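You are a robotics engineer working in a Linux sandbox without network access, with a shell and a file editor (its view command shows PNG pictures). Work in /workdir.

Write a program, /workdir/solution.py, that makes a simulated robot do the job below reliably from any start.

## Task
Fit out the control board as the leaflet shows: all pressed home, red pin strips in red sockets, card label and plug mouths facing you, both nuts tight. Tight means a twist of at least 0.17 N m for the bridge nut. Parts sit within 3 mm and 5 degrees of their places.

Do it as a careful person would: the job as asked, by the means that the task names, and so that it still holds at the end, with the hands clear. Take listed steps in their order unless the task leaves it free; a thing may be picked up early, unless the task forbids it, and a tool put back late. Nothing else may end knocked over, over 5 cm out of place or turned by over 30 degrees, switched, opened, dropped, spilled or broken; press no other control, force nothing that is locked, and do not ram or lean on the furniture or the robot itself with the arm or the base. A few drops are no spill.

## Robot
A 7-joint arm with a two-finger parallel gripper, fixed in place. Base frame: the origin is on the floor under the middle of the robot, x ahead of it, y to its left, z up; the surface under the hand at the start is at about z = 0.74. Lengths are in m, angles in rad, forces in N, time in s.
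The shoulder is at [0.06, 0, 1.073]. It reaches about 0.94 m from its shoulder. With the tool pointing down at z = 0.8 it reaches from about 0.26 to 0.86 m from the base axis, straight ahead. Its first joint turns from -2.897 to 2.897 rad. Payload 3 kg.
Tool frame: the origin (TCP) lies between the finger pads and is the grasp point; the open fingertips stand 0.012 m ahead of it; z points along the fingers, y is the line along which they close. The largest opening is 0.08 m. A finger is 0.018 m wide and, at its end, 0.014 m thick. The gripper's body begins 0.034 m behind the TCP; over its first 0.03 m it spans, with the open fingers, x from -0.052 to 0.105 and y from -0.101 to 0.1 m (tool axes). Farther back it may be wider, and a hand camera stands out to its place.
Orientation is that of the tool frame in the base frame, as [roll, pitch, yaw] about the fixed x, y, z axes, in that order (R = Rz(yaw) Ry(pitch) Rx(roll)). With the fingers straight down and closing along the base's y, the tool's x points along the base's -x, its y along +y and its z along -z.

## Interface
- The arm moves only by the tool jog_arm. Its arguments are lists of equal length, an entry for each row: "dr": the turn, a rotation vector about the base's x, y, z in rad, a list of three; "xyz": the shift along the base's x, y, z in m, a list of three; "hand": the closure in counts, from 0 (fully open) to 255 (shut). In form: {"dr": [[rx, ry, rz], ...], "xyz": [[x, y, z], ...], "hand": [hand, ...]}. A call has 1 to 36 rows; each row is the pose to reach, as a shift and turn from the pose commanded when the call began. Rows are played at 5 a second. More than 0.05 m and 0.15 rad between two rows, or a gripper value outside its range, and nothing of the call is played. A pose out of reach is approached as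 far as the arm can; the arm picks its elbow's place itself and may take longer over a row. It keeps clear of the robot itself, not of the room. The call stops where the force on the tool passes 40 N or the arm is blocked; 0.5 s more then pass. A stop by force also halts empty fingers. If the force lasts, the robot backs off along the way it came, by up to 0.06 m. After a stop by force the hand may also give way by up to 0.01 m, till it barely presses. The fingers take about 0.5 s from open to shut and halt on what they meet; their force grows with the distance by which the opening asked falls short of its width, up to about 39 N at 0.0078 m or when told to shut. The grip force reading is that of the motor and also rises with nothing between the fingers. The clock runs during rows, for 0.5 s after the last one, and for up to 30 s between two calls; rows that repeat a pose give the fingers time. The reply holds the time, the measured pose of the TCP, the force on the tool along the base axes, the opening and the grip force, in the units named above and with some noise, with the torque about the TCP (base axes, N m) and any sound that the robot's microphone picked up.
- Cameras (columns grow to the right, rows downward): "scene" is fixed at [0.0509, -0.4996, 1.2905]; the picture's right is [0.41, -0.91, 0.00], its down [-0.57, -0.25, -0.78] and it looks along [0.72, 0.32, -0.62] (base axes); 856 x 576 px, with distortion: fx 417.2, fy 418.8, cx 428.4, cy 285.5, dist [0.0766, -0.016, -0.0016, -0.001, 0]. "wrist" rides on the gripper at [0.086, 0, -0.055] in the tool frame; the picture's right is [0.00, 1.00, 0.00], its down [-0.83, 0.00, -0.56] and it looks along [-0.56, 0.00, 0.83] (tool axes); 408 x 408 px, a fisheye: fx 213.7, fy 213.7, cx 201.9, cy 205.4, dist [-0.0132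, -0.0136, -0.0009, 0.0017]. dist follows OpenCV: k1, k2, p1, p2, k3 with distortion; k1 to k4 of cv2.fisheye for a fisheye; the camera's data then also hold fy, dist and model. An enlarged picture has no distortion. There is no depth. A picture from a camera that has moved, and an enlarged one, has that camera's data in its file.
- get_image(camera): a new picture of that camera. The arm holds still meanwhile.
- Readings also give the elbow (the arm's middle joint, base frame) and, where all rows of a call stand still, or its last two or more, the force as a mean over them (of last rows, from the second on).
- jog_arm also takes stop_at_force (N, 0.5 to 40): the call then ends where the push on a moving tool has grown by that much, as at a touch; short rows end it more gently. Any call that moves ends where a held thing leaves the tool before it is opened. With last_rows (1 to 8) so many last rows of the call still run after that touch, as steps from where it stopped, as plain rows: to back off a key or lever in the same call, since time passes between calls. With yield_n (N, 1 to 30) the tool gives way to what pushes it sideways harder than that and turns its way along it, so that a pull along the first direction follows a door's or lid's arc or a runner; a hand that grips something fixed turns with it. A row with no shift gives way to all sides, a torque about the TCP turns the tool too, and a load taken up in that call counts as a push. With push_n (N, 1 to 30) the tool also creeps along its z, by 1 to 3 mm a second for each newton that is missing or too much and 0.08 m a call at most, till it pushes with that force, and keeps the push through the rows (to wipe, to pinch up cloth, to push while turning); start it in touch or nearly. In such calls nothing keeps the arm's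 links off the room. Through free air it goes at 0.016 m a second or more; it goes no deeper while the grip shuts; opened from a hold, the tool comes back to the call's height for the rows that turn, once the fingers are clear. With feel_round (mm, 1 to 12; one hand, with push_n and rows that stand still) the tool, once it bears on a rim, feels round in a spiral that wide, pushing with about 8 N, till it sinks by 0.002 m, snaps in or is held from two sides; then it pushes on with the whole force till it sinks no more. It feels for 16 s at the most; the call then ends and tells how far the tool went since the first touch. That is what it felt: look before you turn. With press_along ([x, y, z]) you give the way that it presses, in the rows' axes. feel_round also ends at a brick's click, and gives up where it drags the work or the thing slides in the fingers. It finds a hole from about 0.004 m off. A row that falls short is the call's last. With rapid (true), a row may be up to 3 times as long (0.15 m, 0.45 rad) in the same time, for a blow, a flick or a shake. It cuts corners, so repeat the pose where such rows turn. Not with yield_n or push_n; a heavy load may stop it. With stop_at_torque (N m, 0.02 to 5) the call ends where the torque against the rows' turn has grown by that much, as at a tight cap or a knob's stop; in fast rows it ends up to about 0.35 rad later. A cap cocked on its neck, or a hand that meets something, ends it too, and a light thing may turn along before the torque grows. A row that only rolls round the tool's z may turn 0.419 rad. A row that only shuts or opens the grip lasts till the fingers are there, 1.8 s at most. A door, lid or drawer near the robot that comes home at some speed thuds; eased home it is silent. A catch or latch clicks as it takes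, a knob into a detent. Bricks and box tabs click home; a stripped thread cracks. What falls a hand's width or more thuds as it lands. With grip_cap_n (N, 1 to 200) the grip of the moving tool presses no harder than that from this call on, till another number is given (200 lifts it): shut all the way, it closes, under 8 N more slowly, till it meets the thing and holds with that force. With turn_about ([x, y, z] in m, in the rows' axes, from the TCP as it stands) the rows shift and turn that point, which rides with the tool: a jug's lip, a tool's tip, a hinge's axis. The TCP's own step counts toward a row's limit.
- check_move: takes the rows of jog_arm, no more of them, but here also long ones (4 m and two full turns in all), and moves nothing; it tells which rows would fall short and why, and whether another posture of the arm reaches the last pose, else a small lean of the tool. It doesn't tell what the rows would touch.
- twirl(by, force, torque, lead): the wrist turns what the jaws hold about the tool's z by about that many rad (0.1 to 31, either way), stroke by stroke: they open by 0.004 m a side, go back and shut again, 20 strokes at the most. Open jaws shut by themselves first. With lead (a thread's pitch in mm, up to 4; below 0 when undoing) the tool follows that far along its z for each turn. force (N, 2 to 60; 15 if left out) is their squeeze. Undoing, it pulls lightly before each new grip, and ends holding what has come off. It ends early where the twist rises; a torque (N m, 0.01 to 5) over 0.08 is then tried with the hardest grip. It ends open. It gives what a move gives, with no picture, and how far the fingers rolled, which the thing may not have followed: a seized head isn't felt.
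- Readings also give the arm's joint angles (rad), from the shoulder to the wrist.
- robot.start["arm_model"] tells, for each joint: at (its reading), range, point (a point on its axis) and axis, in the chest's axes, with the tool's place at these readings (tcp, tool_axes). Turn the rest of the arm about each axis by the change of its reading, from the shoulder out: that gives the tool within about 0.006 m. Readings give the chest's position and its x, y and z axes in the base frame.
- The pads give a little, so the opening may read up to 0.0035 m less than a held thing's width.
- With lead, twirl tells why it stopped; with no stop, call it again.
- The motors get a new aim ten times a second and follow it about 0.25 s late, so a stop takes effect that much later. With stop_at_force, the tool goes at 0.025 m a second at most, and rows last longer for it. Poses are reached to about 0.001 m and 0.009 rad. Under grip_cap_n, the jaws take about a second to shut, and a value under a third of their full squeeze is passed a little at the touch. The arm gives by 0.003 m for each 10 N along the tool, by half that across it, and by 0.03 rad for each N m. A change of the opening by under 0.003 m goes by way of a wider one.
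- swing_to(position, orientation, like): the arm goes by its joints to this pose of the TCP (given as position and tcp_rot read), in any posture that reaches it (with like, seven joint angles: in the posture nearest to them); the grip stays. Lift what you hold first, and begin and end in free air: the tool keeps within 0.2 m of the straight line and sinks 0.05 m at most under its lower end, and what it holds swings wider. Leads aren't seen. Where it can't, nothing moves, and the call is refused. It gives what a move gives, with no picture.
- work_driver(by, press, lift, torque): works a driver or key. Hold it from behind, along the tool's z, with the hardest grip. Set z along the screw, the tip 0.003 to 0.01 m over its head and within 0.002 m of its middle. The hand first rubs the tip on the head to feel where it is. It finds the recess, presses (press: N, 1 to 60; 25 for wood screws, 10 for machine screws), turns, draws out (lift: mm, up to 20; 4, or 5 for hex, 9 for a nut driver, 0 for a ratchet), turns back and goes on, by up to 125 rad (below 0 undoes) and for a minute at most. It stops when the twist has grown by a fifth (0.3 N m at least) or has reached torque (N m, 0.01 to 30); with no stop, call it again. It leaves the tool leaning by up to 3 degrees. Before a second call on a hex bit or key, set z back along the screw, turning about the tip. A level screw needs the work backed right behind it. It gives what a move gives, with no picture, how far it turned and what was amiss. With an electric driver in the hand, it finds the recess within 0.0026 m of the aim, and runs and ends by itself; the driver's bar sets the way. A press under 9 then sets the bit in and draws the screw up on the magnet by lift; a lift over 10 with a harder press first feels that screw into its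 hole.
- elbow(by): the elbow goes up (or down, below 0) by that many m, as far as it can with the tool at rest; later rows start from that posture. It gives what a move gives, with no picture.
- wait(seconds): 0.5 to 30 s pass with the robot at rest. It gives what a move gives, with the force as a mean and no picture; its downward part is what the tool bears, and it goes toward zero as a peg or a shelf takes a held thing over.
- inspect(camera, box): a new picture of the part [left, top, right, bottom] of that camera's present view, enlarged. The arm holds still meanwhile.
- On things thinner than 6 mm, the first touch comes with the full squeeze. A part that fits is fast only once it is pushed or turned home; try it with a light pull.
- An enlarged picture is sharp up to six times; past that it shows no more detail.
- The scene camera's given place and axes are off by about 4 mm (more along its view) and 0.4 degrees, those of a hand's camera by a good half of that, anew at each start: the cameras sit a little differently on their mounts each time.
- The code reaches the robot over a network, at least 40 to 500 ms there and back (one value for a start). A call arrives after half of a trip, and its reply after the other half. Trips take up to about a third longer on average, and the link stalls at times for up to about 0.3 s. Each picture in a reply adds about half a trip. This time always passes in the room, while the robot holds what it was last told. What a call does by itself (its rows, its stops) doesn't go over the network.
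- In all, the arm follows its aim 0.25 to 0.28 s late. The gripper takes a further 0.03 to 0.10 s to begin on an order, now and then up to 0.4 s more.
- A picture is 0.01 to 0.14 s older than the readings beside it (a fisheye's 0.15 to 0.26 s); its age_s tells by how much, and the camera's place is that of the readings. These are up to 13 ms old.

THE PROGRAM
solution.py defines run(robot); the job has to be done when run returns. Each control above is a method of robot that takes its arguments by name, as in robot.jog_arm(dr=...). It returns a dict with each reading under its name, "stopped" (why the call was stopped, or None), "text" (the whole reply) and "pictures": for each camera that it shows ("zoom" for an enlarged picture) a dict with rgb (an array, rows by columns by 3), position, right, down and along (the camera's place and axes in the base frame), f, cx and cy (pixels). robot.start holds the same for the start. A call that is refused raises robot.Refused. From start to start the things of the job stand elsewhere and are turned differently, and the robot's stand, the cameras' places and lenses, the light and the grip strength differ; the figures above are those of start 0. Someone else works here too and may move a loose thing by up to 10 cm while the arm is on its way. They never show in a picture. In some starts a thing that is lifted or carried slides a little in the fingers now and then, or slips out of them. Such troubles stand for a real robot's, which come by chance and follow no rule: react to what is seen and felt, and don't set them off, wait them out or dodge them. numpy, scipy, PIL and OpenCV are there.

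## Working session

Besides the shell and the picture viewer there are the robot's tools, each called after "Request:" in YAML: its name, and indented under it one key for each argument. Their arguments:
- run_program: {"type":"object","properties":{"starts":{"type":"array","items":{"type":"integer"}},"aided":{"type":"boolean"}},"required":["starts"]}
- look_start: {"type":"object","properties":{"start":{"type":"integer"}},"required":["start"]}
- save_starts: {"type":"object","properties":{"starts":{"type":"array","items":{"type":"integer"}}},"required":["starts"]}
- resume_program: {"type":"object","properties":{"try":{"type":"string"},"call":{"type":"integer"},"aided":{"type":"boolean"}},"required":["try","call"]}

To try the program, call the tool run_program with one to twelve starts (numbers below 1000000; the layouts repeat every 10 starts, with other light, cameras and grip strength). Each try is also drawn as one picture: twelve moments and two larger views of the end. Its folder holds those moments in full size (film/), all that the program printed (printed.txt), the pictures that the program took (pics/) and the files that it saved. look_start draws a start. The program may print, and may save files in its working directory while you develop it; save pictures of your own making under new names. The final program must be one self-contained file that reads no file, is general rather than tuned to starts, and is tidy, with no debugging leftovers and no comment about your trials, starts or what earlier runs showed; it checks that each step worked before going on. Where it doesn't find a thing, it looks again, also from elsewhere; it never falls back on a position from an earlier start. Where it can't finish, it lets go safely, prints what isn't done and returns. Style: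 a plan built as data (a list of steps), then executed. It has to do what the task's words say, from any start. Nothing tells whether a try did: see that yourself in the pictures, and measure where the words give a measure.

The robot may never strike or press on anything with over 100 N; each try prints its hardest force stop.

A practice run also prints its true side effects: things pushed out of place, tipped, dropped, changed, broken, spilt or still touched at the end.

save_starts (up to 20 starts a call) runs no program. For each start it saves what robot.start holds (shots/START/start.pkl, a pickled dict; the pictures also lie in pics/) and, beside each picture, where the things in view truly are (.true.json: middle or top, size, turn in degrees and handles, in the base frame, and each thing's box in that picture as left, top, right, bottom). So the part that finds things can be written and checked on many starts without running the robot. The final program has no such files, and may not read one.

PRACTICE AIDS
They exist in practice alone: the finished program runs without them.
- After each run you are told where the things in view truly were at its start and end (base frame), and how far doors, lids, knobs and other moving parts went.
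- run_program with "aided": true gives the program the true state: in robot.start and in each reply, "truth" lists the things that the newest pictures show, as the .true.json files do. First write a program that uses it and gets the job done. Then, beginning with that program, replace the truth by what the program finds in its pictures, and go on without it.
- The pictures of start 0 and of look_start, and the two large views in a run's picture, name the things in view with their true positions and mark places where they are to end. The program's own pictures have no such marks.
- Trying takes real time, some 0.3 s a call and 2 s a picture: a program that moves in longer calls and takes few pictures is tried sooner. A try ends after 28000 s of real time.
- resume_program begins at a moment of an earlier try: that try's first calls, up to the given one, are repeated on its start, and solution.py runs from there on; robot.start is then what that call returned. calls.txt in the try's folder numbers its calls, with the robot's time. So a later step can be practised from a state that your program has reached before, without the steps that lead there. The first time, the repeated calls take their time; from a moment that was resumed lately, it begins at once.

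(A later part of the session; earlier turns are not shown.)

```bash
cd /workdir; cat src/40_survey.py src/45_world.py
```

```text
# ---------------------------------------------------------------- making sense of survey pictures

PLAN_CELL, PLAN_CORNER, PLAN_SIZE = 3 * MM, np.array([0.15, -0.84]), (330, 560)


def colour_cast(views):
    """The light's and the camera's tint, judged by the wooden table that fills most of the pictures."""
    tint = np.vstack([tints(view.rgb[::8, ::8]).reshape(-1, 2) for view in views])
    warmth = tint[:, 0] - tint[:, 1]
    return np.median(tint[(warmth > 0.3) & (warmth < 1.1)], axis=0) - WOOD_TINT


def colour_plan(views, height):
    """The colour maps of the table from above, each cell from the view that sees it finest."""
    cells = np.stack(np.meshgrid(*map(np.arange, PLAN_SIZE), indexing="ij"), -1) * PLAN_CELL + PLAN_CORNER
    points = np.c_[cells.reshape(-1, 2), np.full(cells[..., 0].size, height)]
    plan, finest = np.zeros((len(points), len(COLOURS)), np.uint8), np.zeros(len(points))
    for view in views:
        index = np.flatnonzero(view.shows(points))
        detail = view.f / norm(points[index] - view.eye)
        index, detail = index[detail > finest[index]], detail[detail > finest[index]]
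        plan[index], finest[index] = view.colours(points[index]), detail
    return {name: plan[:, k].reshape(PLAN_SIZE) / np.float32(255) for k, name in enumerate(COLOURS)}


def plan_cells(points):
    return np.round((np.asarray(points)[..., :2] - PLAN_CORNER) / PLAN_CELL).astype(np.int32)[..., ::-1]


def table_outline(plan):
    wood = cv2.morphologyEx((plan["wood"] > 0.6).astype(np.uint8), cv2.MORPH_OPEN, np.ones((9, 9)))
    wood = cv2.morphologyEx(wood, cv2.MORPH_CLOSE, np.ones((21, 21)))
    contours = cv2.findContours(wood, cv2.RETR_EXTERNAL, cv2.CHAIN_APPROX_SIMPLE)[0]
    corners = cv2.boxPoints(cv2.minAreaRect(max(contours, key=cv2.contourArea)))
    return corners[:, ::-1] * PLAN_CELL + PLAN_CORNER


def rectangle(x0, x1, y0, y1):
    return np.array([[x0, y0, 0], [x1, y0, 0], [x1, y1, 0], [x0, y1, 0]]) * MM


def best_rectangle(mask, inner, outer, yaws):
    """The level pose at which the mask best fills the inner rectangle and leaves the rest of the outer one."""
    half = int(norm(outer).max() / PLAN_CELL) + 2
    best = (-1, None)
    for yaw in yaws:
        areas = np.zeros((2, 2 * half + 1, 2 * half + 1), np.float32)
        for area, corners in zip(areas, (inner, outer)):
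            cells = (corners @ turn("z", yaw).T)[:, 1::-1] / PLAN_CELL + half
            cv2.fillConvexPoly(area, np.round(cells * 16).astype(np.int32), 1, shift=4)
        around = areas[1] - areas[0]
        kernel = areas[0] / areas[0].sum() - 0.5 * around / around.sum()
        scores = cv2.filter2D(mask.astype(np.float32), -1, kernel, borderType=cv2.BORDER_CONSTANT)
        cell = np.unravel_index(scores.argmax(), scores.shape)
        if scores[cell] > best[0]:
            best = scores[cell], pose(turn("z", yaw), (*(np.array(cell) * PLAN_CELL + PLAN_CORNER), 0))
    return best


def find_fixtures(plan, table, views, tiles, level):
    """The board, the trays and the leaflet; None for one that isn't found."""
    free = cv2.fillConvexPoly(np.zeros(PLAN_SIZE, np.float32), plan_cells(table), 1)

    def place(mask, wide, deep, yaws, kinds, quarters):
        inner = rectangle(-wide / 2, wide / 2, -deep / 2, deep / 2)
        outer = rectangle(-wide / 2 - 15, wide / 2 + 15, -deep / 2 - 15, deep / 2 + 15)
        score, T = best_rectangle(mask * free, inner, outer, yaws)
        if score < 0.4:
            return None
        cv2.fillConvexPoly(free, plan_cells(apply(T, outer)), 0)
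        T = shifted(T, level * UP)
        near = [view for view in tiles if view.inside(apply(T, inner * [[[0]], [[0.8]]]).reshape(-1, 3)).any()]
        trials = [(match(kind.shape, fit(kind.shape, T @ pose(turn("z", 90 * k)), near, 2 * ROUGH[::2], ON_TABLE), near), kind)
                  for kind in kinds for k in quarters]
        best, kind = max(trials, key=lambda trial: trial[0].edges + trial[0].colour)
        return Thing(kind, fit(kind.shape, best.T, near, ROUGH, ON_TABLE))

    found = {BOARD: place(plan["green"], 230, 135, range(0, 180, 2), [BOARD], (0, 2))}
    trays = [DRIVER_TRAY, FITTINGS_TRAY]
    for _ in range(2):
        thing = place(plan["grey"], 250, 250, range(0, 90, 2), trays, range(4))
        if thing:
            found[thing.kind] = thing
            trays.remove(thing.kind)
    found.update(dict.fromkeys(trays))
    paper = np.maximum(plan["white"], plan["grey"]) * free
    score, T = best_rectangle(paper, rectangle(-205, 205, 0, 15), rectangle(-245, 245, -18, 15), range(-130, -49, 2))
    T = shifted(T, (level + 7 * MM) * UP) @ pose(turn("x", -LEAFLET_LEAN))
    T = fit(LEAFLET.shape, T, views + tiles, np.r_[4 * ROUGH, ROUGH[3:]], ON_TABLE)
    found[LEAFLET] = Thing(LEAFLET, T) if score > 0.4 else None
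    return found


def foot_of(leaflet, level):
    T = leaflet.T @ pose(turn("x", LEAFLET_LEAN))
    return Thing(LEAFLET_FOOT, pose(T[:3, :3], (*T[:2, 3], level)))


def find_bridge(views, things, level):
    """The bridge's pose from its orange plate, which may lie aslant on something."""
    plan = colour_plan(views, level + 14 * MM)
    mask = plan["orange"].copy()
    for thing in things:
        if thing.kind is LEAFLET:
            cv2.fillConvexPoly(mask, plan_cells(apply(foot_of(thing, level).T, rectangle(-300, 300, 0, 600))), 0)
    mask = np.maximum(mask, plan["black"] * cv2.dilate(cv2.erode(mask, np.ones((3, 3))), np.ones((17, 17))))
    score, T = best_rectangle(mask, rectangle(-116, 116, -22, 22), rectangle(-131, 131, -37, 37), range(0, 180, 2))
    if score < 0.4:
        return None
    T = shifted(T, (level + 11 * MM) * UP)
    near = [view for view in views if view.inside(apply(T, BRIDGE.shape.corners)).any()]
    starts = [fit(BRIDGE.shape, T @ pose(turn("x", roll)), near, 2.5 * ROUGH[::2]) for roll in (0, -15, 15)]
    return best_match(BRIDGE, starts, near, ())


def silhouette(view, points):
    return cv2.convexHull(np.round(np.clip(view.pixels(points), -4000, 4000)).astype(np.int32))


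def strays(view, things, table, level):
    """Places in a view where something shows that none of the known things explains, with its size in mm squared."""
    size, scale = view.rgb.shape[:2], view.scale(view.on_plane(np.array(view.rgb.shape[1::-1]) / 2, level))
    hues = [COLOURS.index(name) for name in ("blue", "purple", "red", "green", "yellow")]
    known = np.zeros((len(COLOURS), *size), np.uint8)
    busy, covered, circuit = np.zeros((3, *size), np.uint8)
    for thing in things:
        if thing.kind not in (BOARD, DRIVER_TRAY, FITTINGS_TRAY):
            cv2.fillConvexPoly(covered, silhouette(view, apply(thing.T, thing.kind.shape.corners)), 1)
            continue
        cv2.fillConvexPoly(circuit if thing.kind is BOARD else known[-1], silhouette(view, apply(thing.T, thing.kind.solids[0].corners)), 1)
        for solid in thing.kind.solids[1:]:
            for mask in (busy, known[COLOURS.index(solid.colour)]):
                cv2.fillConvexPoly(mask, silhouette(view, apply(thing.T, solid.corners)), 1)

    def kernel(mm):
        return cv2.getStructuringElement(cv2.MORPH_ELLIPSE, (2 * max(1, round(mm * MM * scale / 2)) + 1,) * 2)

    def opened(mask, mm):
        return cv2.morphologyEx(mask.astype(np.uint8), cv2.MORPH_OPEN, kernel(mm))

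    light, colours = view.rgb.max(-1), colour_maps(cv2.GaussianBlur(view.rgb, (0, 0), 0.7), view.camera.cast, view.usual)
    pcb = np.median(light[circuit > 0]) if circuit.any() else 0
    odd = np.zeros(size, np.uint8)
    for k in hues:
        hued = (colours[..., k] > 170) & (cv2.dilate(known[k], kernel(4)) == 0)
        if COLOURS[k] == "green":
            hued &= (cv2.dilate(circuit, kernel(6)) == 0) | (light > 1.7 * pcb)
        odd |= opened(hued, 3)
    busy = cv2.dilate(busy, kernel(7))
    odd |= opened((circuit > 0) & (busy == 0) & (colours[..., COLOURS.index("metal")] > 200) & (light > 1.3 * pcb), 8)
    gy, gx = np.gradient(view.soft, axis=(0, 1))
    edges = (np.sqrt(gx * gx + gy * gy).max(-1) > 0.055) & (busy == 0) & (circuit == 0)
    edges &= cv2.dilate(covered, kernel(7)) == 0
    odd |= opened(cv2.morphologyEx(edges.astype(np.uint8), cv2.MORPH_CLOSE, kernel(14)), 8)
    ground = view.on_plane(np.stack(np.meshgrid(np.arange(0, size[1], 4), np.arange(0, size[0], 4)), -1), level)
    valid = view.shows(ground.reshape(-1, 3)).reshape(ground.shape[:2]) & (inset_in(table, ground) > 12 * MM)
    valid &= view.f / norm(ground - view.eye) > 600
    valid = cv2.erode(cv2.resize(valid.astype(np.uint8), size[::-1], interpolation=cv2.INTER_NEAREST), np.ones((11, 11)))
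    odd = cv2.morphologyEx(odd * valid * (cv2.dilate(covered, kernel(5)) == 0), cv2.MORPH_CLOSE, kernel(5))
    places = []
    for contour in cv2.findContours(odd, cv2.RETR_EXTERNAL, cv2.CHAIN_APPROX_NONE)[0]:
        ground = view.on_plane(contour[:, 0], level + 11 * MM)[:, :2].astype(np.float32)
        (x, y), sides, angle = cv2.minAreaRect(ground)
        area = cv2.contourArea(cv2.convexHull(ground)) / MM ** 2
        if area > 30 and min(sides) > 3 * MM:
            along, length = bearing(angle + 90 * (sides[1] > sides[0])), max(sides)
            places += [(np.array([x, y, level + 11 * MM]) + t * along, area) for t in spaced(-length / 2, length / 2, 26 * MM)]
    return places


def inset_in(corners, points):
    """How far points lie inside a convex outline."""
    inward = unit(np.roll(corners, -1, 0) - corners)[:, ::-1] * [-1, 1]
    inward *= np.sign(inward[0] @ (corners.mean(0) - corners[0]))
    return (points[..., :2] @ inward.T - (corners * inward).sum(1)).min(-1)


# ---------------------------------------------------------------- what stands where

MAP_CORNER, MAP_SIZE, TALL = np.array([0.1, -0.85]), (1050, 1700), 3.0


class Heights:
    """A map, by the mm, of how high things rise; walls and shelves beyond the table count as tall."""

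    def __init__(self, table, level, things):
        self.map = np.full(MAP_SIZE, TALL, np.float32)
        self.map[:int((table[:, 0].min() + 0.1 - MAP_CORNER[0]) / MM)] = level
        middle = table.mean(0)
        cv2.fillConvexPoly(self.map, self.cells(table + 0.02 * unit(middle - table))[:, ::-1], level)
        slabs = [slab for thing in things for slab in self.slabs(thing)]
        for top, corners in sorted(slabs, key=lambda slab: slab[0]):
            cv2.fillConvexPoly(self.map, cv2.convexHull(self.cells(corners, 16)[:, ::-1]), float(top), shift=4)

    @staticmethod
    def slabs(thing):
        """A thing's solids, sliced so that each slice has a nearly level top."""
        doubt = 0 if thing.exact else 2 * MM
        for solid in thing.kind.solids:
            corners, size = solid.corners, solid.hi - solid.lo
            rise = np.abs(thing.T[2, :3])
            axis = np.argmax(np.where(rise < 0.98, size * rise, 0))
            cuts = np.linspace(solid.lo[axis], solid.hi[axis], int(size[axis] * rise[axis] * (rise[axis] < 0.98) / (3 * MM)) + 2)
            for a, b in zip(cuts, cuts[1:]):
                piece = corners.copy()
                piece[:, axis] = np.clip(piece[:, axis], a, b)
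                piece = apply(thing.T, piece)
                yield piece[:, 2].max() + doubt, piece + doubt * unit(piece - piece.mean(0))

    @staticmethod
    def cells(points, fine=1):
        return np.round((points[..., :2] - MAP_CORNER) * (fine / MM)).astype(np.int32)

    def at(self, points, grown=None):
        i, j = np.moveaxis(self.cells(points), -1, 0)
        return (self.map if grown is None else grown)[np.clip(i, 0, MAP_SIZE[0] - 1), np.clip(j, 0, MAP_SIZE[1] - 1)]

    def grown(self, mm):
        return cv2.dilate(self.map, np.ones((2 * mm + 1,) * 2, np.uint8))

    @cached_property
    def near(self):
        return self.grown(1)

    @cached_property
    def wide(self):
        return self.grown(4) + 1.5 * MM

    @cached_property
    def far(self):
        return self.grown(16) + 12 * MM

    def gap(self, points, grown=None):
        """How far the points could all sink before one touches."""
        return (points[..., 2] - self.at(points, grown)).min(-1)


class World:
    def __init__(self):
        self.table, self.level = rectangle(200, 1100, -750, 750)[:, :2], 0.74
        self.fixtures, self.loose, self.fitted = {}, [], []
        self.snags = []     # points where something was found caught in its tray
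        self.maps = {}

    @property
    def things(self):
        return [*self.fixtures.values(), *self.fitted, *self.loose]

    def place(self, kind, T, exact=False):
        """Note where a fixture stands; what has been fitted goes with the board."""
        if kind is BOARD:
            for thing in self.fitted:
                thing.T = T @ inverse(self.fixtures[BOARD].T) @ thing.T
        self.fixtures[kind] = Thing(kind, T, exact)

    def heights(self, *without):
        things = [thing for thing in self.things if thing not in without]
        key = b"".join(thing.T.tobytes() + bytes(int(thing.exact)) for thing in things)
        if key not in self.maps:
            self.maps = dict(list(self.maps.items())[-1:] + [(key, Heights(self.table, self.level, things))])
        return self.maps[key]

    def screens(self, point, *without):
        """The solids of other things that stand near enough to a point to hide some of it."""
        screens = []
        for thing in self.things:
            lo, hi = thing.kind.shape.core
            local = apply(inverse(thing.T), point)
            near = norm(np.maximum(np.maximum(lo - local, local - hi), 0)) < (0.3 if thing.kind is LEAFLET else 0.06)
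            if near.any() and thing not in without:
                screens.append((thing.T, lo[near], hi[near]))
        return screens

    def floor(self, point):
        """The height of the table, tray or board under a point."""
        for thing in self.fixtures.values():
            base, local = thing.kind.solids[0], apply(inverse(thing.T), point)
            if thing.kind is not LEAFLET and (local > base.lo)[:2].all() and (local < base.hi)[:2].all():
                return thing.T[2, 3] + base.hi[2]
        return self.level

    def rested(self, kind, T):
        """A pose made to lie truly flat, if it nearly does so on an even floor; in a holder, a thing may lean."""
        if kind.holders and T[2, 2] > 0.7:
            return T
        middle, heights = apply(T, kind.shape.middle), self.heights(*self.loose)
        flat = resting(kind, settled(kind, T), np.r_[middle[:2], self.floor(middle)])
        alone = heights.gap(apply(flat, kind.shape.cloud), heights.near) > -0.5 * MM
        near = norm(apply(flat, kind.shape.middle) - middle) < 2 * MM and degrees_apart(flat, T) < (20 if alone else 5)
        return flat if near else T

    def caught(self, thing):
        """How often a thing has been found caught where it is."""
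        return sum(norm((thing.middle - snag)[:2]) < 25 * MM for snag in self.snags)

    def holders(self, kind):
        """Poses of a kind with its tips at the mouths of its holders, and how deep each holder is."""
        return [(self.fixtures[owner].T @ pose(p=np.array([x, y, top]) * MM), min(top - TRAY_FLOOR, kind.tongue) * MM)
                for owner, (x, y, _, _, top) in kind.holders]

    def perches(self):
        """The tops of the plugs' holders, where a flat thing lies with its edges free."""
        return [apply(self.fixtures[FITTINGS_TRAY].T, np.array([x, y, top]) * MM) for x, y, _, _, top in PLUG_HOLDERS]

    def identify(self, kinds, point, views, *without):
        """Each plausible kind's best match near a point, the best first."""
        patches, screens = [Patch(view, point) for view in views], self.screens(point, *without)
        floor, heights = self.floor(point), self.heights(*self.loose)
        hued = [kind for kind in kinds if kind not in COLOURLESS
                and max(patch.area(kind.solids[0].colour) for patch in patches) > 12]
        matches = []
        for group in (hued, [kind for kind in kinds if kind in COLOURLESS]):
            rated = [(kind, guesses(kind, patches, floor, 3)) for kind in group]
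            for kind, found in rated:
                held = [shifted(T, -depth * UP) for T, depth in self.holders(kind)]
                starts = [T for T in held if norm(apply(T, kind.shape.middle) - point) < 20 * MM]
                starts += [T for T, score in found if score > 0.55 * max(score for _, found in rated for _, score in found)]
                if starts:
                    matches.append((kind, best_match(kind, starts, views, screens,
                                                     lambda T: len(views) * likelihood(kind, T, heights, floor))))
            if any(m.good and m.colour > 0.7 for _, m in matches):
                break
        return sorted(matches, key=lambda found: -found[1].score * found[1].edges)

    def free_spots(self, *without, avoid=()):
        """Places on the bare table within easy reach, the roomiest first."""
        heights, step = self.heights(*without), 10
        free = (heights.wide[::step, ::step] < self.level + 2 * MM).astype(np.uint8)
        for point in avoid:
            cv2.circle(free, (heights.cells(point)[::-1] // step).tolist(), 3, 0, -1)
        cells = np.stack(np.meshgrid(*map(np.arange, free.shape), indexing="ij"), -1) * step * MM + MAP_CORNER
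        room = np.minimum(cv2.distanceTransform(free, cv2.DIST_L2, 5) * step * MM, 0.13)
        worth = room - 0.25 * np.abs(norm(cells) - 0.5) - 0.05 * np.abs(cells[..., 1])
        worth[(inset_in(self.table, cells) < 0.08) | (room < 0.04) | (norm(cells) > 0.72)] = -1
        while worth.max() > -1:
            spot = cells.reshape(-1, 2)[worth.argmax()]
            worth[norm(cells - spot) < 0.12] = -1
            yield np.r_[spot, self.level]


def settled(kind, R):
    """The nearest attitude in which a kind lies still on a table."""
    downs = kind.downs @ R[:3, :3].T
    return least_turn(downs[downs[:, 2].argmin()], -UP) @ R[:3, :3]


def resting(kind, R, spot):
    middle = R @ kind.shape.middle
    return pose(R, spot - [middle[0], middle[1], (kind.shape.corners @ R[2]).min()])


def likelihood(kind, T, heights, floor):
    """A bonus for standing upright, less what speaks against a pose that floats or is sunk in the ground."""
    points = apply(T, kind.shape.corners)
    floating = heights.gap(apply(T, kind.shape.cloud), heights.near) - 2 * MM
    sunk = floor - points[:, 2].min() - 2 * MM
    return 12 * (T[2, 2] > 0.999) - 15 * np.clip(max(floating, sunk) / MM, 0, 4)


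def overlap(a, b):
    """Whether two things would take up much the same room."""
    for one, other in ((a, b), (b, a)):
        inner = 0.6 * one.kind.shape.skin + 0.4 * one.kind.shape.middle
        local, (lo, hi) = apply(inverse(other.T) @ one.T, inner)[:, None], other.kind.shape.core
        if ((local > lo) & (local < hi)).all(2).any(1).mean() > 0.15:
            return True
    return False
```

```bash
cd /workdir; ls runs/034_start26; tail -n 30 runs/034_start26/log.txt | cut -c1-260; echo; cut -c1-260 runs/034_start24/log.txt | grep -v "^ *[0-9.]* *[0-9.]* p[0-9]*  *\(jog\|push\)" | head -80
```

```text
calls.pkl
calls.txt
film
film.png
log.txt
pics
printed.txt
solution.py
views.pkl
views1.pkl
worlds.pkl
 439.1  12.4 p80 swing [ 0.02  0.   -0.02 -0.01 -0.    0.01  0.01]
 449.3  12.5 p85 swing [-0.   -0.    0.   -0.01  0.    0.01  0.  ]
 460.1  12.7 p90 swing [-0.03 -0.    0.03 -0.    0.01  0.01  0.  ]
 481.5  13.0 p101 swing [ 0. -0. -0.  0. -0. -0. -0.]
 482.8  13.1 p104 swept 81
 505.0  17.7 p108 TROUBLE in examine the board isn't where it was s-302 e0.43 c0.49 l3593 dinf
 505.0  17.7 p108 TROUBLE in survey the board isn't where it was
 505.0  17.7 p108 STEP TROUBLE the board isn't where it was
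 532.3  18.0 p118 swing [-0.04 -0.    0.04 -0.    0.    0.    0.  ]
 554.3  18.3 p129 swing [ 0.01 -0.   -0.02  0.    0.01 -0.   -0.01]
 555.5  18.4 p132 swept 109
 578.3  22.6 p136 examined board s7668 e0.89 c0.86 l3942 dinf (460.9 12.9 -0.1|0.0 -0.0 9.1)
 596.8  24.4 p144 identify [411.   1.  53.] [137, 141] nut s-77 e0.36 c0.36 l213 dinf (409.7 9.2 49.2|80.4 53.9 -178.9);
 596.8  24.5 p144 identify [347. -56.   9.] [138, 143] nut s-16 e0.32 c0.54 l238 dinf (340.5 -73.9 22.2|-110.3 70.0 -87.3);
 596.8  24.6 p144 identify [344. -36.   9.] [139, 144] nut s-0 e0.38 c0.54 l216 dinf (333.7 -50.9 19.1|-57.9 -10.7 -90.6);
 596.8  24.7 p144 identify [339.   1.   9.] [140, 142] nut s-1 e0.36 c0.53 l140 dinf (335.4 -8.0 8.7|-75.8 -6.4 -81.5);
 607.1  26.7 p146 identify [443. -66.   9.] [145, 146] nut s-79 e0.23 c0.51 l69 dinf (449.4 -52.1 -2.4|-15.0 11.4 -145.6);
 607.1  28.7 p146 surveyed; missing ['nut']
 607.1 130.3 p146 MOVE rake nut (824.4 -324.0 -0.1|-0.0 0.0 92.8) -> [ 825. -291.] [x y4 p-11>y4 p-11 a0 w0.0 o57.1 c0.0]
 644.4 130.4 p147  over s88 e0.86 c0.70 l111 dinf [-0.07 -0.03  0.  ] TRUE blue fuse d[81.8 53.5 -4.4] dyaw 94 tilt 87/0 z[-1.  5.]
 650.4 130.4 p147   off 2.5 -> 2.5 [ 0.1 -0.1  0.1]
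 669.3 130.8 p149 identify [ 825. -291.    6.] [148, 149] nut s249 e0.94 c0.77 l218 dinf (824.5 -293.7 -0.5|0.2 0.0 -149.9);
 669.3 208.9 p149 MOVE table nut (824.5 -293.7 -0.1|-0.0 -0.0 -149.9) -> [390. 310.] [y y29 p-16>y0 p-16 a632 w23.3 o38.7 c6.0]
 706.7 209.0 p150  over s78 e0.80 c0.68 l113 dinf [-0.05 -0.15  0.  ] TRUE blue fuse d[ 25.3 -71.   -4.5] dyaw -23 tilt 87/0 z[-1.  5.]
 712.4 209.0 p150   off 2.0 -> 2.0 [-0.2 -0.2 -0. ]
 722.9 209.0 p150  took 23.2 [0.08 0.   0.62]
 731.9 209.1 p150 swing [-0.05 -0.01  0.05 -0.    0.01  0.01 -0.01]
 740.6 209.1 p150   push 2  [-23.6 304.3 -0.2|-0.1 0.1 172.0] d [-0.1  0.  -1.3] [ 0.1 -0.2  1.6] 
 752.3 209.5 p152 identify [390. 310.   6.] [151, 152] nut s247 e0.92 c0.77 l220 dinf (390.0 310.1 -0.3|-0.0 0.0 144.8);
 752.3 209.5 p152 SKIPPED

   0.0   1.3 p37 === STEP 12 memory stick
   0.0   2.3 p37 MOVE socket memory stick (581.3 -324.5 4.9|-0.3 -1.0 89.1) -> [639. -44.] [y y89 p-1>y-90 p-0 a288 w7.9 o18.1 c0.0]
  11.8   2.4 p37 swing [ 0.   -0.   -0.   -0.    0.    0.01  0.  ]
  14.3   3.0 p38  over s87 e0.95 c0.94 l65 dinf [ 0.08  0.11 -0.  ] TRUE plug-in relay d[-83.3 -68.  -15.1] dyaw 93 tilt 90/1 z[ 0. 16.]
  27.6   3.0 p38  took 7.5 [-0.76  0.   -0.5 ]
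  37.9   3.0 p38 travel (638.8 -42.8 63.4|-180.0 -0.2 90.2) err 2.5 [ 0.23  0.02 -0.22 -0.01  0.23  0.01 -0.16]
  37.9   3.1 p39  load s55 e0.81 c0.75 l73 dinf [0.   0.   0.68] [55, 55, 44, 28, 15]  TRUE yellow fuse d[ 10.3 -93.2 -46.1] dyaw 56 tilt 87/0 z[-1.  5.]
  37.9   3.1 p39  fixture s730 e0.92 c0.81 l442 dinf [ 0.69 -0.21]
  42.2   3.1 p39    ! jog_arm snap  [-0.6, -0.9, 17.4]
  67.2   3.2 p39  top True
  67.2   3.3 p40 FITTED memory stick True s87 e0.97 c0.87 l81 dinf [93.8 -45.7 14.4|1.2 0.8 0.3] tight s76 e0.97 c0.86 l63 dinf TRUE yellow fuse d[ 11.2 -92.9 -30.4] dyaw 56 tilt 87/0 z[-1.  5.]
  67.2   4.4 p40 MOVE socket memory card (583.0 -266.7 3.7|-0.0 0.0 -89.8) -> [683. -37.] [y y-90 p0>y-90 p-0 a324 w2.2 o12.2 c0.0]
  74.5   4.4 p40 swing [ 0.01 -0.   -0.01  0.01  0.01 -0.   -0.01]
  76.8   4.5 p41  over s51 e0.97 c0.55 l95 dinf [-0.04 -0.01  0.  ] TRUE terminal plug d[-123.6   34.5   -9.7] dyaw -2 tilt 90/0 z[ 4. 17.]
  82.5   4.5 p41   off 1.7 -> 1.7 [0.2 0.1 0.3]
  89.3   4.5 p41  took 1.4 [-0.35  0.    0.14]
  99.2   4.6 p41 swing [-0.05 -0.01  0.06  0.    0.02  0.   -0.01]
 102.7   4.6 p41 travel (387.2 309.1 55.7|164.0 -0.1 115.3) err 0.9 [-2.66 -0.71  2.89  0.17  1.46 -0.16  5.09]
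 119.8   4.6 p41 swing [-0.01 -0.    0.01 -0.   -0.    0.01  0.01]
 126.4   5.0 p43 identify [390. 310.   8.] [42, 43] memory card s362 e0.98 c0.85 l258 d333 (392.7 311.0 0.5|88.8 0.1 -65.5);
 126.4   5.0 p43 === STEP 13 memory card
 126.4   5.8 p43 MOVE table memory card (392.7 311.0 1.2|90.0 -0.0 -65.5) -> [ 640. -205.] [x y-156 p0>y-6 p-0 a27 w24.0 o34.0 c3.6]
 141.1   5.8 p43 swing [ 0.2  -0.01 -0.2   0.   -0.01  0.01  0.01]
 143.6   5.9 p44  over s192 e0.98 c0.95 l111 dinf [-0.07  0.21 -0.  ] TRUE gold stepper d d[ 157.9 -193.4    9.9] dyaw -154 tilt 0/90 z[ 0. 22.]
 150.7   5.9 p44   off 0.0 -> 0.9 [ 0.  -0.1  0. ]
 157.8   5.9 p44  took 23.1 [0.81 0.   0.4 ]
 170.4   5.9 p44 swing [ 0. -0. -0. -0. -0.  0.  0.]
 180.1   5.9 p44   off 0.0 -> 0.4 [ 0.2  0.1 -0. ]
 191.2   6.3 p46 identify [ 656. -206.   14.] [45, 46] memory card s426 e0.95 c1.00 l241 d332 (672.4 -208.2 13.9|88.6 -0.3 -95.1);
 191.2   6.5 p46 MOVE holder memory card (672.4 -208.2 13.9|88.6 -0.3 -95.1) -> [ 581. -266.] [x y175 p50>y0 p-39 a18 w24.0 o34.0 c7.9]
 203.1   6.6 p46 swing [ 0.   -0.    0.    0.    0.01 -0.   -0.01]
 205.4   6.6 p46 travel (647.3 -206.0 54.7|-180.0 -49.6 -5.1) err 2.8 [ 0.08 -0.   -0.08  0.02 -0.03  0.03  0.07]
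 205.4   6.6 p47  over s249 e0.97 c1.00 l111 dinf [ 0.82  0.02 -0.  ] TRUE terminal plug d[22.6 63.8  0.7] dyaw -24 tilt 0/89 z[ 4. 27.]
 212.4   6.6 p47   off -0.2 -> 1.0 [-0.1  0.6 -0.2]
 219.5   6.7 p47  took 23.3 [-0.84  0.   -0.57]
 230.5   6.7 p47 swing [ 0.02 -0.   -0.02  0.   -0.    0.01  0.  ]
 232.8   6.7 p47 travel (570.8 -266.4 52.5|180.0 39.0 -179.9) err 0.7 [ 0.54 -0.17 -0.27 -0.14  2.89  0.8  -2.48]
 232.8   6.8 p48  load s205 e0.93 c0.99 l63 dinf [ 0.   -0.    0.68] [205, 205, 58, 58, 57]  TRUE terminal plug d[122.8 -36.6 -34.2] dyaw 178 tilt 90/0 z[ 4. 17.]
 267.2   6.8 p48 swing [ 0.05 -0.   -0.05  0.    0.01 -0.   -0.  ]
 272.7   6.9 p49 travel (597.4 -385.8 128.8|180.0 0.0 180.0) err 2.9 [ 0.02  0.   -0.02  0.    0.02 -0.01 -0.02]
 272.7   7.3 p50 identify [ 581. -266.   20.] [49, 50] memory card s233 e0.94 c1.00 l133 d149 (583.0 -266.2 3.4|-0.2 0.1 89.9);
 272.7   7.4 p50 MOVE socket memory card (583.0 -266.2 3.4|-0.2 0.1 89.9) -> [683. -37.] [y y90 p0>y-90 p-0 a324 w2.2 o12.3 c0.0]
 280.1   7.5 p51  over s71 e0.98 c1.00 l106 dinf [-0.01 -0.01 -0.  ] TRUE terminal plug d[123.2 -33.8  -9.3] dyaw 178 tilt 90/0 z[ 4. 17.]
 285.8   7.5 p51   off 1.1 -> 1.1 [ 0.   0.1 -0. ]
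 292.9   7.5 p51  took 1.7 [ 0.33  0.   -0.42]
 303.0   7.7 p52  load s23 e0.64 c0.88 l68 dinf [0.   0.   0.08] [23, 24, 28, 30, 30]  TRUE red fuse d[ 53.6  48.  -50.5] dyaw -174 tilt 87/0 z[-1.  5.]
 303.0   7.7 p52  fixture s976 e0.93 c0.81 l524 dinf [0.24 0.29]
 313.4   7.7 p52    ! jog_arm  stopped in row 7: the force on the tool changed by as much as was asked; the commanded pose now lies on the row's line, as far alo [1.1, -0.1, 0.4]
 315.5   7.7 p52  fast? True
 334.7   7.8 p52  top True
 338.5   7.9 p53 travel (563.5 -53.9 136.6|180.0 0.0 90.2) err 2.1 [ 0.14  0.   -0.13 -0.    0.05  0.   -0.03]
 344.4   8.1 p55 FITTED memory card False s97 e0.73 c0.40 l571 dinf [87.6 -5.0 10.4|-6.9 1.8 1.0] tight s106 e0.71 c0.47 l478 dinf TRUE red fuse d[ 52.7  48.1 -25.8] dyaw -174 tilt 87/0 z[-1.  5.]
 364.5   8.2 p55  top True
 374.2   8.4 p58 FITTED memory card False s88 e0.72 c0.40 l579 dinf [87.4 -5.0 10.5|-6.7 2.1 1.4] tight s114 e0.71 c0.47 l485 dinf TRUE red fuse d[ 52.7  48.1 -25.8] dyaw -174 tilt 87/0 z[-1.  5.]
 380.8   8.5 p58 travel (682.8 -37.4 86.1|180.0 0.0 90.2) err 2.3 [ 0.23  0.02 -0.24 -0.01  0.22  0.01 -0.15]
 394.5   8.5 p58  top True
 404.2   8.8 p61 FITTED memory card False s126 e0.74 c0.44 l567 dinf [87.8 -4.8 10.5|-6.4 1.0 0.6] tight s114 e0.72 c0.47 l485 dinf TRUE red fuse d[ 52.7  48.1 -25.8] dyaw -174 tilt 87/0 z[-1.  5.]
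 404.2   8.8 p61 STEP TROUBLE it doesn't sit right
 414.8   8.8 p61 swing [ 0.06 -0.   -0.05 -0.   -0.    0.    0.  ]
 424.5   9.0 p66 swing [-0.01 -0.    0.01 -0.    0.    0.   -0.  ]
 433.8   9.1 p71 swing [-0.03  0.    0.03 -0.   -0.01  0.    0.  ]
 440.0   9.3 p76 travel (609.9 427.8 360.0|180.0 0.0 180.0) err 3.1 [ 0.02 -0.01 -0.03  0.01  0.02  0.   -0.01]
 445.6   9.3 p79 travel (690.0 70.0 360.0|180.0 0.0 180.0) err 4.2 [ 0.18  0.   -0.2  -0.    0.05  0.01 -0.04]
 453.1   9.4 p82 swing [ 0.01  0.   -0.01 -0.01  0.01  0.01 -0.  ]
 454.3   9.5 p85 swept 62
 469.0  14.7 p88 travel (554.2 -345.1 128.8|180.0 0.0 -179.8) err 2.4 [ 0.03 -0.01 -0.03  0.01  0.03 -0.01 -0.02]
 497.7  15.3 p99 identify [ 582. -266.   20.] [86, 89]
 497.7  15.6 p99 identify [683. -37.  28.] [87, 90] memory card s262 e0.96 c0.80 l305 d105 (682.7 -37.4 43.9|178.5 -0.0 90.2);
 497.7  15.7 p99 identify [517. 365.   9.] [92, 93]
 497.7  15.8 p99 identify [704. -46.  21.] [88, 91] memory card s-40 e0.73 c0.32 l325 d80 (695.1 -49.3 29.4|41.7 -22.8 -106.4);
 497.7  15.9 p99 identify [743. 465.   9.] [96, 99]
 497.7  15.9 p99 identify [718. 465.   9.] [94, 97]
 497.7  16.0 p99 identify [689. 465.   9.] [95, 98]
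 497.7  16.2 p99 surveyed; missing []
 497.7  18.9 p99 MOVE table memory card (683.1 -37.4 44.0|-180.0 0.0 90.2) -> [406. 310.] [y y90 p-36>y-0 p54 a260 w2.2 o12.2 c6.5]
 512.9  18.9 p99 swing [-0.02 -0.    0.02  0.   -0.01 -0.    0.01]
 515.0  19.0 p100  over s53 e0.96 c0.84 l86 dinf [-0.38  0.04  0.  ] TRUE red fuse d[ 48.  -52.6 -26. ] dyaw 6 tilt 87/180 z[-1.  5.]
 517.0  19.0 p100    ! jog_arm  stopped in row 14: the force on the tool changed by as much as was asked; the commanded pose now lies on the row's line, as far al [0.2, -0.2, 0.5]
 523.1  19.0 p100   off 0.0 -> 1.1 [0.  0.2 0.2]
 532.6  19.0 p100  took 1.7 [2.33 0.   2.48]
```

```bash
cd /workdir; cut -c1-240 runs/034_start24/log.txt | grep -v "swing\|travel" | tail -n 22; echo; echo START3; cut -c1-240 runs/034_start3/log.txt | grep -v "swing\|travel" ; echo START29; cut -c1-240 runs/034_start29/log.txt | grep -v "swing\|travel" | head -50
```

```text
 618.5  21.2 p106 identify [ 582. -266.   20.] [105, 106] memory card s244 e0.98 c1.00 l236 d105 (582.5 -266.1 3.3|-0.1 0.1 -89.8);
 618.5  21.2 p106 MOVE socket memory card (582.5 -266.1 3.3|-0.1 0.1 -89.8) -> [683. -37.] [y y-90 p0>y-90 p-0 a315 w2.2 o12.3 c0.1]
 632.8  21.3 p107  over s66 e0.93 c1.00 l106 dinf [ 0.07 -0.06  0.  ] TRUE terminal plug d[-123.    34.9   -9.4] dyaw -2 tilt 90/0 z[ 4. 17.]
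 638.5  21.3 p107   off 1.0 -> 1.0 [ 0.   0.1 -0.2]
 645.5  21.3 p107  took 1.9 [-0.62  0.   -0.52]
 651.0  21.4 p108  load s36 e0.89 c0.79 l58 dinf [0.   0.   0.67] [36, 36, 30, 41, 41]  TRUE red fuse d[ 52.3  48.5 -49.9] dyaw -174 tilt 87/0 z[-1.  5.]
 651.0  21.5 p108  fixture s893 e0.92 c0.81 l471 dinf [0.61 0.06]
 655.7  21.5 p108   push 6 y1 [88.3 -1.9 11.2|0.0 -0.1 0.1] d [  0.1  -0.4 -13.9] [-0.3 -0.   0.6] 
 659.2  21.5 p108   push 18 y1 [88.3 -2.0 10.3|0.5 -0.1 0.1] d [-0.3  0.  -0.9] [-1.7  0.3 16.9] 
 661.6  21.5 p108   push 2 y1 [88.2 -2.6 10.8|-0.0 -0.1 0.1] d [-0.4  0.1  0.5] [1.9 0.  4. ] 
 661.6  21.5 p108    ! jog_arm  stopped in row 4: the force on the tool changed by as much as was asked; the commanded pose now lies on the row's line, as far alo [1.1, -0.2, -0.6]
 663.3  21.5 p108  fast? True
 675.4  21.5 p108   push 6 y1 [89.4 -1.8 55.6|179.9 -0.0 179.6] d [ 0.3 -0.1 -0.4] [ 0.1 -0.1  4.6] 
 678.1  21.5 p108   push 18 y1 [88.8 0.7 54.4|179.5 -0.1 179.7] d [ 2.5  0.6 -1.2] [ 0.6 -0.3 16.5] 
 680.0  21.5 p108   push 2 y1 [88.8 -1.6 55.8|180.0 -0.0 179.6] d [-2.3  0.   1.4] [-0.2 -0.1  5.2] 
 682.7  21.5 p108  top True
 692.4  21.8 p111 FITTED memory card False s97 e0.73 c0.41 l573 dinf [87.4 -5.0 10.4|-6.9 1.3 0.8] tight s73 e0.64 c0.47 l478 dinf TRUE red fuse d[ 52.7  48.1 -25.8] dyaw -174 tilt 87/0 z[-1.  5.]
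 708.1  21.8 p111   push 6 y1 [88.4 -0.2 55.6|-179.8 0.0 -0.3] d [ 1.  -0.1 -0.7] [0.  0.1 5. ] 
 710.9  21.8 p111   push 18 y1 [88.5 2.4 54.4|-179.4 0.0 -0.3] d [ 2.6 -0.1 -1.2] [ 0.4  0.2 16.4] 
 712.9  21.8 p111   push 2 y1 [87.8 -0.2 55.8|-179.9 0.0 -0.2] d [-2.6  0.7  1.4] [ 0.2 -0.5  5.4] 
 715.6  21.8 p111  top True
 715.6  21.9 p112 FITTED memory card True s77 e0.86 c0.68 l172 dinf [85.7 -3.5 16.2|-3.1 8.0 -3.9] tight s97 e0.95 c1.00 l163 dinf TRUE red fuse d[ 52.7  48.1 -25.8] dyaw -174 tilt 87/0 z[-1.  5.]

START3
   0.0   1.2 p37 === STEP 0 blue driver
   0.0   1.6 p37 MOVE socket blue driver (737.3 300.5 8.2|1.9 0.1 -131.8) -> [704.  74.] [y y48 p-0>y94 p-0 a110 w12.5 o25.7 c0.0]
  12.9   2.3 p38  over s201 e0.98 c0.95 l262 dinf [ 0.   -0.05 -0.  ] TRUE blue stepper d d[-0.2 -0.3 -1.2] dyaw -0 tilt 2/2 z[ 7. 29.]
  25.8   2.3 p38  weight 2.60
  27.9   2.3 p38  CAUGHT
  31.4   2.4 p38 TROUBLE in take it is caught in its tray s201 e0.98 c0.95 l262 dinf
  31.4   2.4 p38 STEP TROUBLE it is caught in its tray
  81.6   3.0 p62 swept 39
  96.3   9.1 p66 identify [747. 297.  13.] [63, 65] blue driver s479 e0.91 c1.00 l726 d63 (738.9 300.5 8.3|2.3 0.0 -132.8);
  96.3   9.2 p66 surveyed; missing []
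  96.3   9.3 p66 MOVE table blue driver (738.9 300.5 8.3|2.3 0.0 -132.8) -> [420.  70.] [y y-133 p51>y0 p51 a41 w15.3 o23.7 c0.0]
 109.0   9.4 p67  over s188 e0.96 c0.74 l314 dinf [ 0.23 -0.05 -0.  ] TRUE blue stepper d d[-0.4 -0.  -1.2] dyaw -0 tilt 2/2 z[ 7. 29.]
 114.7   9.4 p67   off 0.4 -> 0.4 [-0.1 -0.1 -0.2]
 126.1   9.4 p67  weight 1.02
 128.3   9.4 p67  CAUGHT
 134.8   9.4 p67   off -0.0 -> 1.2 [-0.2  0.1  0.2]
 143.9   9.4 p67 TROUBLE in comes_alone the arm fell short s188 e0.96 c0.74 l314 dinf
 143.9   9.4 p67 TROUBLE in take the arm fell short s188 e0.96 c0.74 l314 dinf
 143.9   9.4 p67 STEP TROUBLE the arm fell short
 147.8   9.4 p67  fast? False
 158.5   9.5 p67    ! jog_arm  stopped in row 12: the force on the tool changed by as much as was asked; the commanded pose now lies on the row's line, as far al [-0.2, -0.5, 0.3]
 164.0   9.5 p67   push 2  [-90.2 -242.7 6.4|-0.2 0.3 86.1] d [ 0.1  0.3 -0.1] [-0.2 -0.7  2.8] 
 215.5  10.2 p91 swept 68
 234.4  15.8 p93 identify [408.  70.   9.] [92, 93] blue driver s470 e0.86 c0.98 l707 d59 (408.1 70.0 0.6|0.3 -0.2 0.9);
 234.4  16.0 p93 surveyed; missing []
 234.4  16.2 p93 MOVE socket blue driver (408.1 69.9 0.2|-0.0 0.0 0.9) -> [704.  74.] [y y1 p0>y-86 p0 a110 w12.5 o25.4 c0.0]
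 239.0  16.3 p94  over s184 e0.96 c0.93 l254 dinf [-0.01 -0.04  0.  ] TRUE blue stepper d d[-0.1  0.1 -0.2] dyaw 0 tilt 0/0 z[ 0. 22.]
 251.6  16.3 p94  took 11.2 [2.11 0.   0.29]
 258.4  16.4 p95  load s126 e0.91 c0.96 l170 dinf [-0.   -0.    0.87] [126, 103, 89, 59, -1]  TRUE blue stepper d d[ 0.1 -0.1  0.3] dyaw 0 tilt 0/0 z[32. 54.]
 258.4  16.5 p95  fixture s635 e0.80 c0.66 l834 dinf [0.27 0.13]
 263.0  16.5 p95   push 6 y1 [-75.9 40.3 19.4|0.1 0.2 -0.2] d [-0.1  0.  -2.9] [-1.4  0.5  4.1] 
 263.0  16.5 p95    ! jog_arm snap  [0.0, -0.9, 17.8]
 266.6  16.5 p95   push 18 y1 [-75.7 40.6 13.9|0.6 0.2 -0.2] d [ 0.1 -0.2 -5.5] [-1.2 -0.2 15.5] snap
 268.9  16.5 p95   push 2 y1 [-75.8 40.5 13.9|0.3 0.2 -0.2] d [0.1 0.1 0. ] [2.6 0.9 3.4] 
 280.6  16.5 p95   push 6 y1 [-74.8 40.0 48.0|179.9 0.2 -179.6] d [ 0.   0.  -0.1] [-0.8 -0.4  5.1] 
 283.3  16.5 p95   push 18 y1 [-74.7 40.0 47.8|179.7 -0.1 -179.6] d [ 0.  -0.1 -0.2] [-1.3  0.1 16.5] 
 285.3  16.5 p95   push 2 y1 [-74.5 39.2 48.1|-179.8 0.0 -179.6] d [-0.8 -0.3  0.3] [1.5 0.3 4.8] 
 288.0  16.5 p95  top True
 288.0  16.6 p96 FITTED blue driver True s143 e0.92 c0.75 l233 dinf [-75.0 40.2 14.4|-0.0 -0.1 -0.3] tight s143 e0.92 c0.76 l231 dinf TRUE blue stepper d d[-0.6  0.1 -0.5] dyaw 0 tilt 0/0 z[14. 36.]
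START29
   0.0   1.2 p36 === STEP 16 fan bridge
  23.0   2.1 p40 examined fan bridge s3796 e0.89 c0.92 l1785 dinf (469.9 401.8 -0.0|0.0 -0.0 81.7)
  23.0   4.2 p40 MOVE table fan bridge (469.9 401.8 -0.0|0.0 -0.0 81.7) -> [350. 360.] [y y82 p-0>y82 p0 a36 w39.7 o54.0 c3.8]
  32.5   4.3 p41  over s1091 e0.92 c0.89 l552 dinf [-0.1   0.05  0.  ] TRUE fan bridge d[ 0.   0.9 -0.2] dyaw -180 tilt 0/0 z[ 0. 14.]
  39.6   4.3 p41   off 2.5 -> 1.0 [-0.2 -0.2  0. ]
  46.7   4.4 p41  took 39.3 [-0.38  0.   -0.4 ]
  56.0   4.4 p41   push 2  [-310.2 -312.6 -0.4|-0.0 -0.0 172.0] d [-0.1 -0.3 -2. ] [-0.2  0.   0.4] 
  80.0   4.7 p45 examined fan bridge s4395 e0.90 c0.95 l1897 dinf (350.5 359.0 -0.0|-0.0 0.0 81.7)
  80.0   4.7 p45 MOVE socket fan bridge (350.5 359.0 -0.0|-0.0 0.0 81.7) -> [702.  48.] [y y82 p0>y-90 p0 a140 w39.7 o54.0 c1.8]
  84.1   4.8 p46  over s1504 e0.94 c0.95 l553 dinf [ 0.01 -0.01  0.  ] TRUE fan bridge d[-0.   0.5 -0.2] dyaw -180 tilt 0/0 z[ 0. 14.]
  92.7   4.8 p46 TROUBLE in grip the grip on the fan bridge failed s1504 e0.94 c0.95 l553 dinf
  92.7   4.8 p46 TROUBLE in take the grip on the fan bridge failed s1504 e0.94 c0.95 l553 dinf
  92.7   4.8 p46 STEP TROUBLE the grip on the fan bridge failed
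 142.3   5.5 p70 swept 47
 142.3  10.6 p70 surveyed; missing []
 163.4  10.8 p74 examined fan bridge s4240 e0.90 c0.94 l1881 dinf (351.3 358.5 0.1|0.0 -0.0 81.7)
 163.4  10.9 p74 MOVE socket fan bridge (351.3 358.5 0.1|0.0 -0.0 81.7) -> [702.  48.] [y y82 p-0>y-90 p0 a140 w39.7 o54.0 c1.8]
 173.3  11.0 p75  over s1498 e0.93 c0.94 l556 dinf [-0.07 -0.01  0.  ] TRUE fan bridge d[-0.7  1.2 -0.3] dyaw -180 tilt 0/0 z[ 0. 14.]
 186.1  11.0 p75  took 39.7 [0.67 0.   0.06]
 186.1  11.1 p75    ! jog_arm thud stopped in row 9: the held thing left the tool; the commanded pose is now the measured one [1.6, 0.1, 1.0]
 188.6  11.1 p75 TROUBLE in slip_in stopped in row 9: the held thing left the tool; the commanded pose is now the measured one s1498 e0.93 c0.94 l556 dinf
 188.6  11.1 p75 STEP TROUBLE stopped in row 9: the held thing left the tool; the commanded pose is now the measured one
 238.8  11.7 p99 swept 76
 238.8  16.9 p99 surveyed; missing []
 260.3  17.2 p103 examined fan bridge s4195 e0.90 c0.94 l1881 dinf (352.5 359.6 0.0|-0.0 -0.0 81.4)
 260.3  17.3 p103 MOVE socket fan bridge (352.5 359.6 0.0|-0.0 -0.0 81.4) -> [702.  48.] [y y81 p-0>y-90 p0 a140 w39.7 o54.0 c1.8]
 270.3  17.4 p104  over s1516 e0.94 c0.96 l556 dinf [ 0.02  0.02 -0.  ] TRUE fan bridge d[-0.6  0.4 -0.2] dyaw 180 tilt 0/0 z[ 0. 14.]
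 282.7  17.4 p104  took 39.6 [-0.31  0.    0.43]
 295.8  17.6 p105  load s722 e0.89 c0.74 l385 dinf [ 0.    0.   -0.73] [722, 720, 721, 515, 331]  TRUE fan bridge d[-0.5 -0.5 -0.3] dyaw -180 tilt 0/0 z[73. 87.]
 295.8  17.6 p105  fixture s2449 e0.92 c0.90 l1061 dinf [-0.4  -0.14]
 303.6  17.6 p105   push 4  [0.8 39.9 48.0|-0.0 -0.3 0.1] d [ -0.5  -0.1 -12.6] [-0.1 -0.5  1.2] 
 305.2  17.6 p105   push 1  [0.8 39.9 48.0|-0.0 -0.3 0.1] d [0. 0. 0.] [-1.3 -0.2  0.2] 
 306.5  17.6 p105    ! jog_arm  stopped in row 5: the force on the tool changed by as much as was asked; the commanded pose now lies on the row's line, as far alo [-0.7, 0.4, -0.4]
 313.4  17.7 p105   push 4  [0.5 41.6 49.4|-0.4 0.2 -0.4] d [ 0.2 -0.3 -9.1] [-1.  -0.2  2.5] 
 314.9  17.7 p105   push 1  [0.5 41.4 49.5|-0.4 0.1 -0.3] d [-0.1  0.   0.2] [ 0.2 -0.1  0.6] 
 316.3  17.7 p105    ! jog_arm  stopped in row 4: the force on the tool changed by as much as was asked; the commanded pose now lies on the row's line, as far alo [-0.3, -2.7, -0.4]
 323.0  17.7 p105   push 4  [-0.4 39.8 43.3|-0.0 -0.4 0.1] d [  0.    0.7 -12.8] [-1.1 -3.3  1.4] 
 324.9  17.7 p105   push 2 y1 [-0.2 39.3 43.3|-0.0 -0.2 -0.0] d [-0.6 -0.3 -0.1] [ 0.2 -0.5  1.6] 
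 329.2  17.7 p106 FITTED fan bridge True s662 e0.87 c0.67 l484 dinf [-0.2 39.9 42.7|-0.1 0.3 -0.2] tight s631 e0.86 c0.66 l484 dinf TRUE fan bridge d[ 0.1 -0.8 -0. ] dyaw -180 tilt 0/0 z[43. 57.]
 329.2  17.7 p106 === STEP 17 nut
 329.2  19.7 p106 MOVE table nut (731.7 -183.9 4.3|0.0 -0.0 -66.0) -> [350. 360.] [x y54 p0>y-6 p0 a70 w23.2 o33.2 c2.2]
 340.6  19.8 p107  over s155 e0.96 c1.00 l102 dinf [-0.13  0.17  0.  ] TRUE yellow fuse d[ 69.7 -72.4  -4.9] dyaw -17 tilt 87/0 z[3. 9.]
 353.4  19.8 p107  took 22.7 [-0.23  0.   -0.5 ]
 372.3  19.9 p107   push 2  [-311.8 -312.3 0.2|-0.3 0.0 -6.0] d [-0.2  0.  -2.9] [-0.1 -0.3  1. ] 
 383.6  20.4 p109 identify [350. 360.   7.] [108, 109] nut s250 e0.94 c0.77 l220 dinf (349.5 360.3 0.4|0.0 -0.0 -161.6);
 383.6  20.8 p109 MOVE socket nut (385.8 -231.7 0.3|-0.0 -0.0 37.7) -> [702. 154.] [y y158 p0>y-90 p0 a70 w23.2 o33.2 c0.0]
 398.7  20.8 p110  over s109 e0.94 c0.77 l108 dinf [ 0.01 -0.1   0.  ] TRUE plug-in relay d[158.2   5.    8.1] dyaw 115 tilt 0/0 z[ 0. 30.]
 411.3  20.9 p110  took 22.9 [1.26 0.   1.5 ]
 423.5  21.0 p111  load s102 e0.86 c0.82 l95 dinf [0.   0.   0.84] [102, 101, -8, -8, -8]  TRUE terminal plug d[ 100.1 -143.4  -68.8] dyaw -178 tilt 0/0 z[ 0. 23.]
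 423.5  21.1 p111  fixture s415 e0.86 c0.78 l353 dinf [-0.04 -0.19]
```

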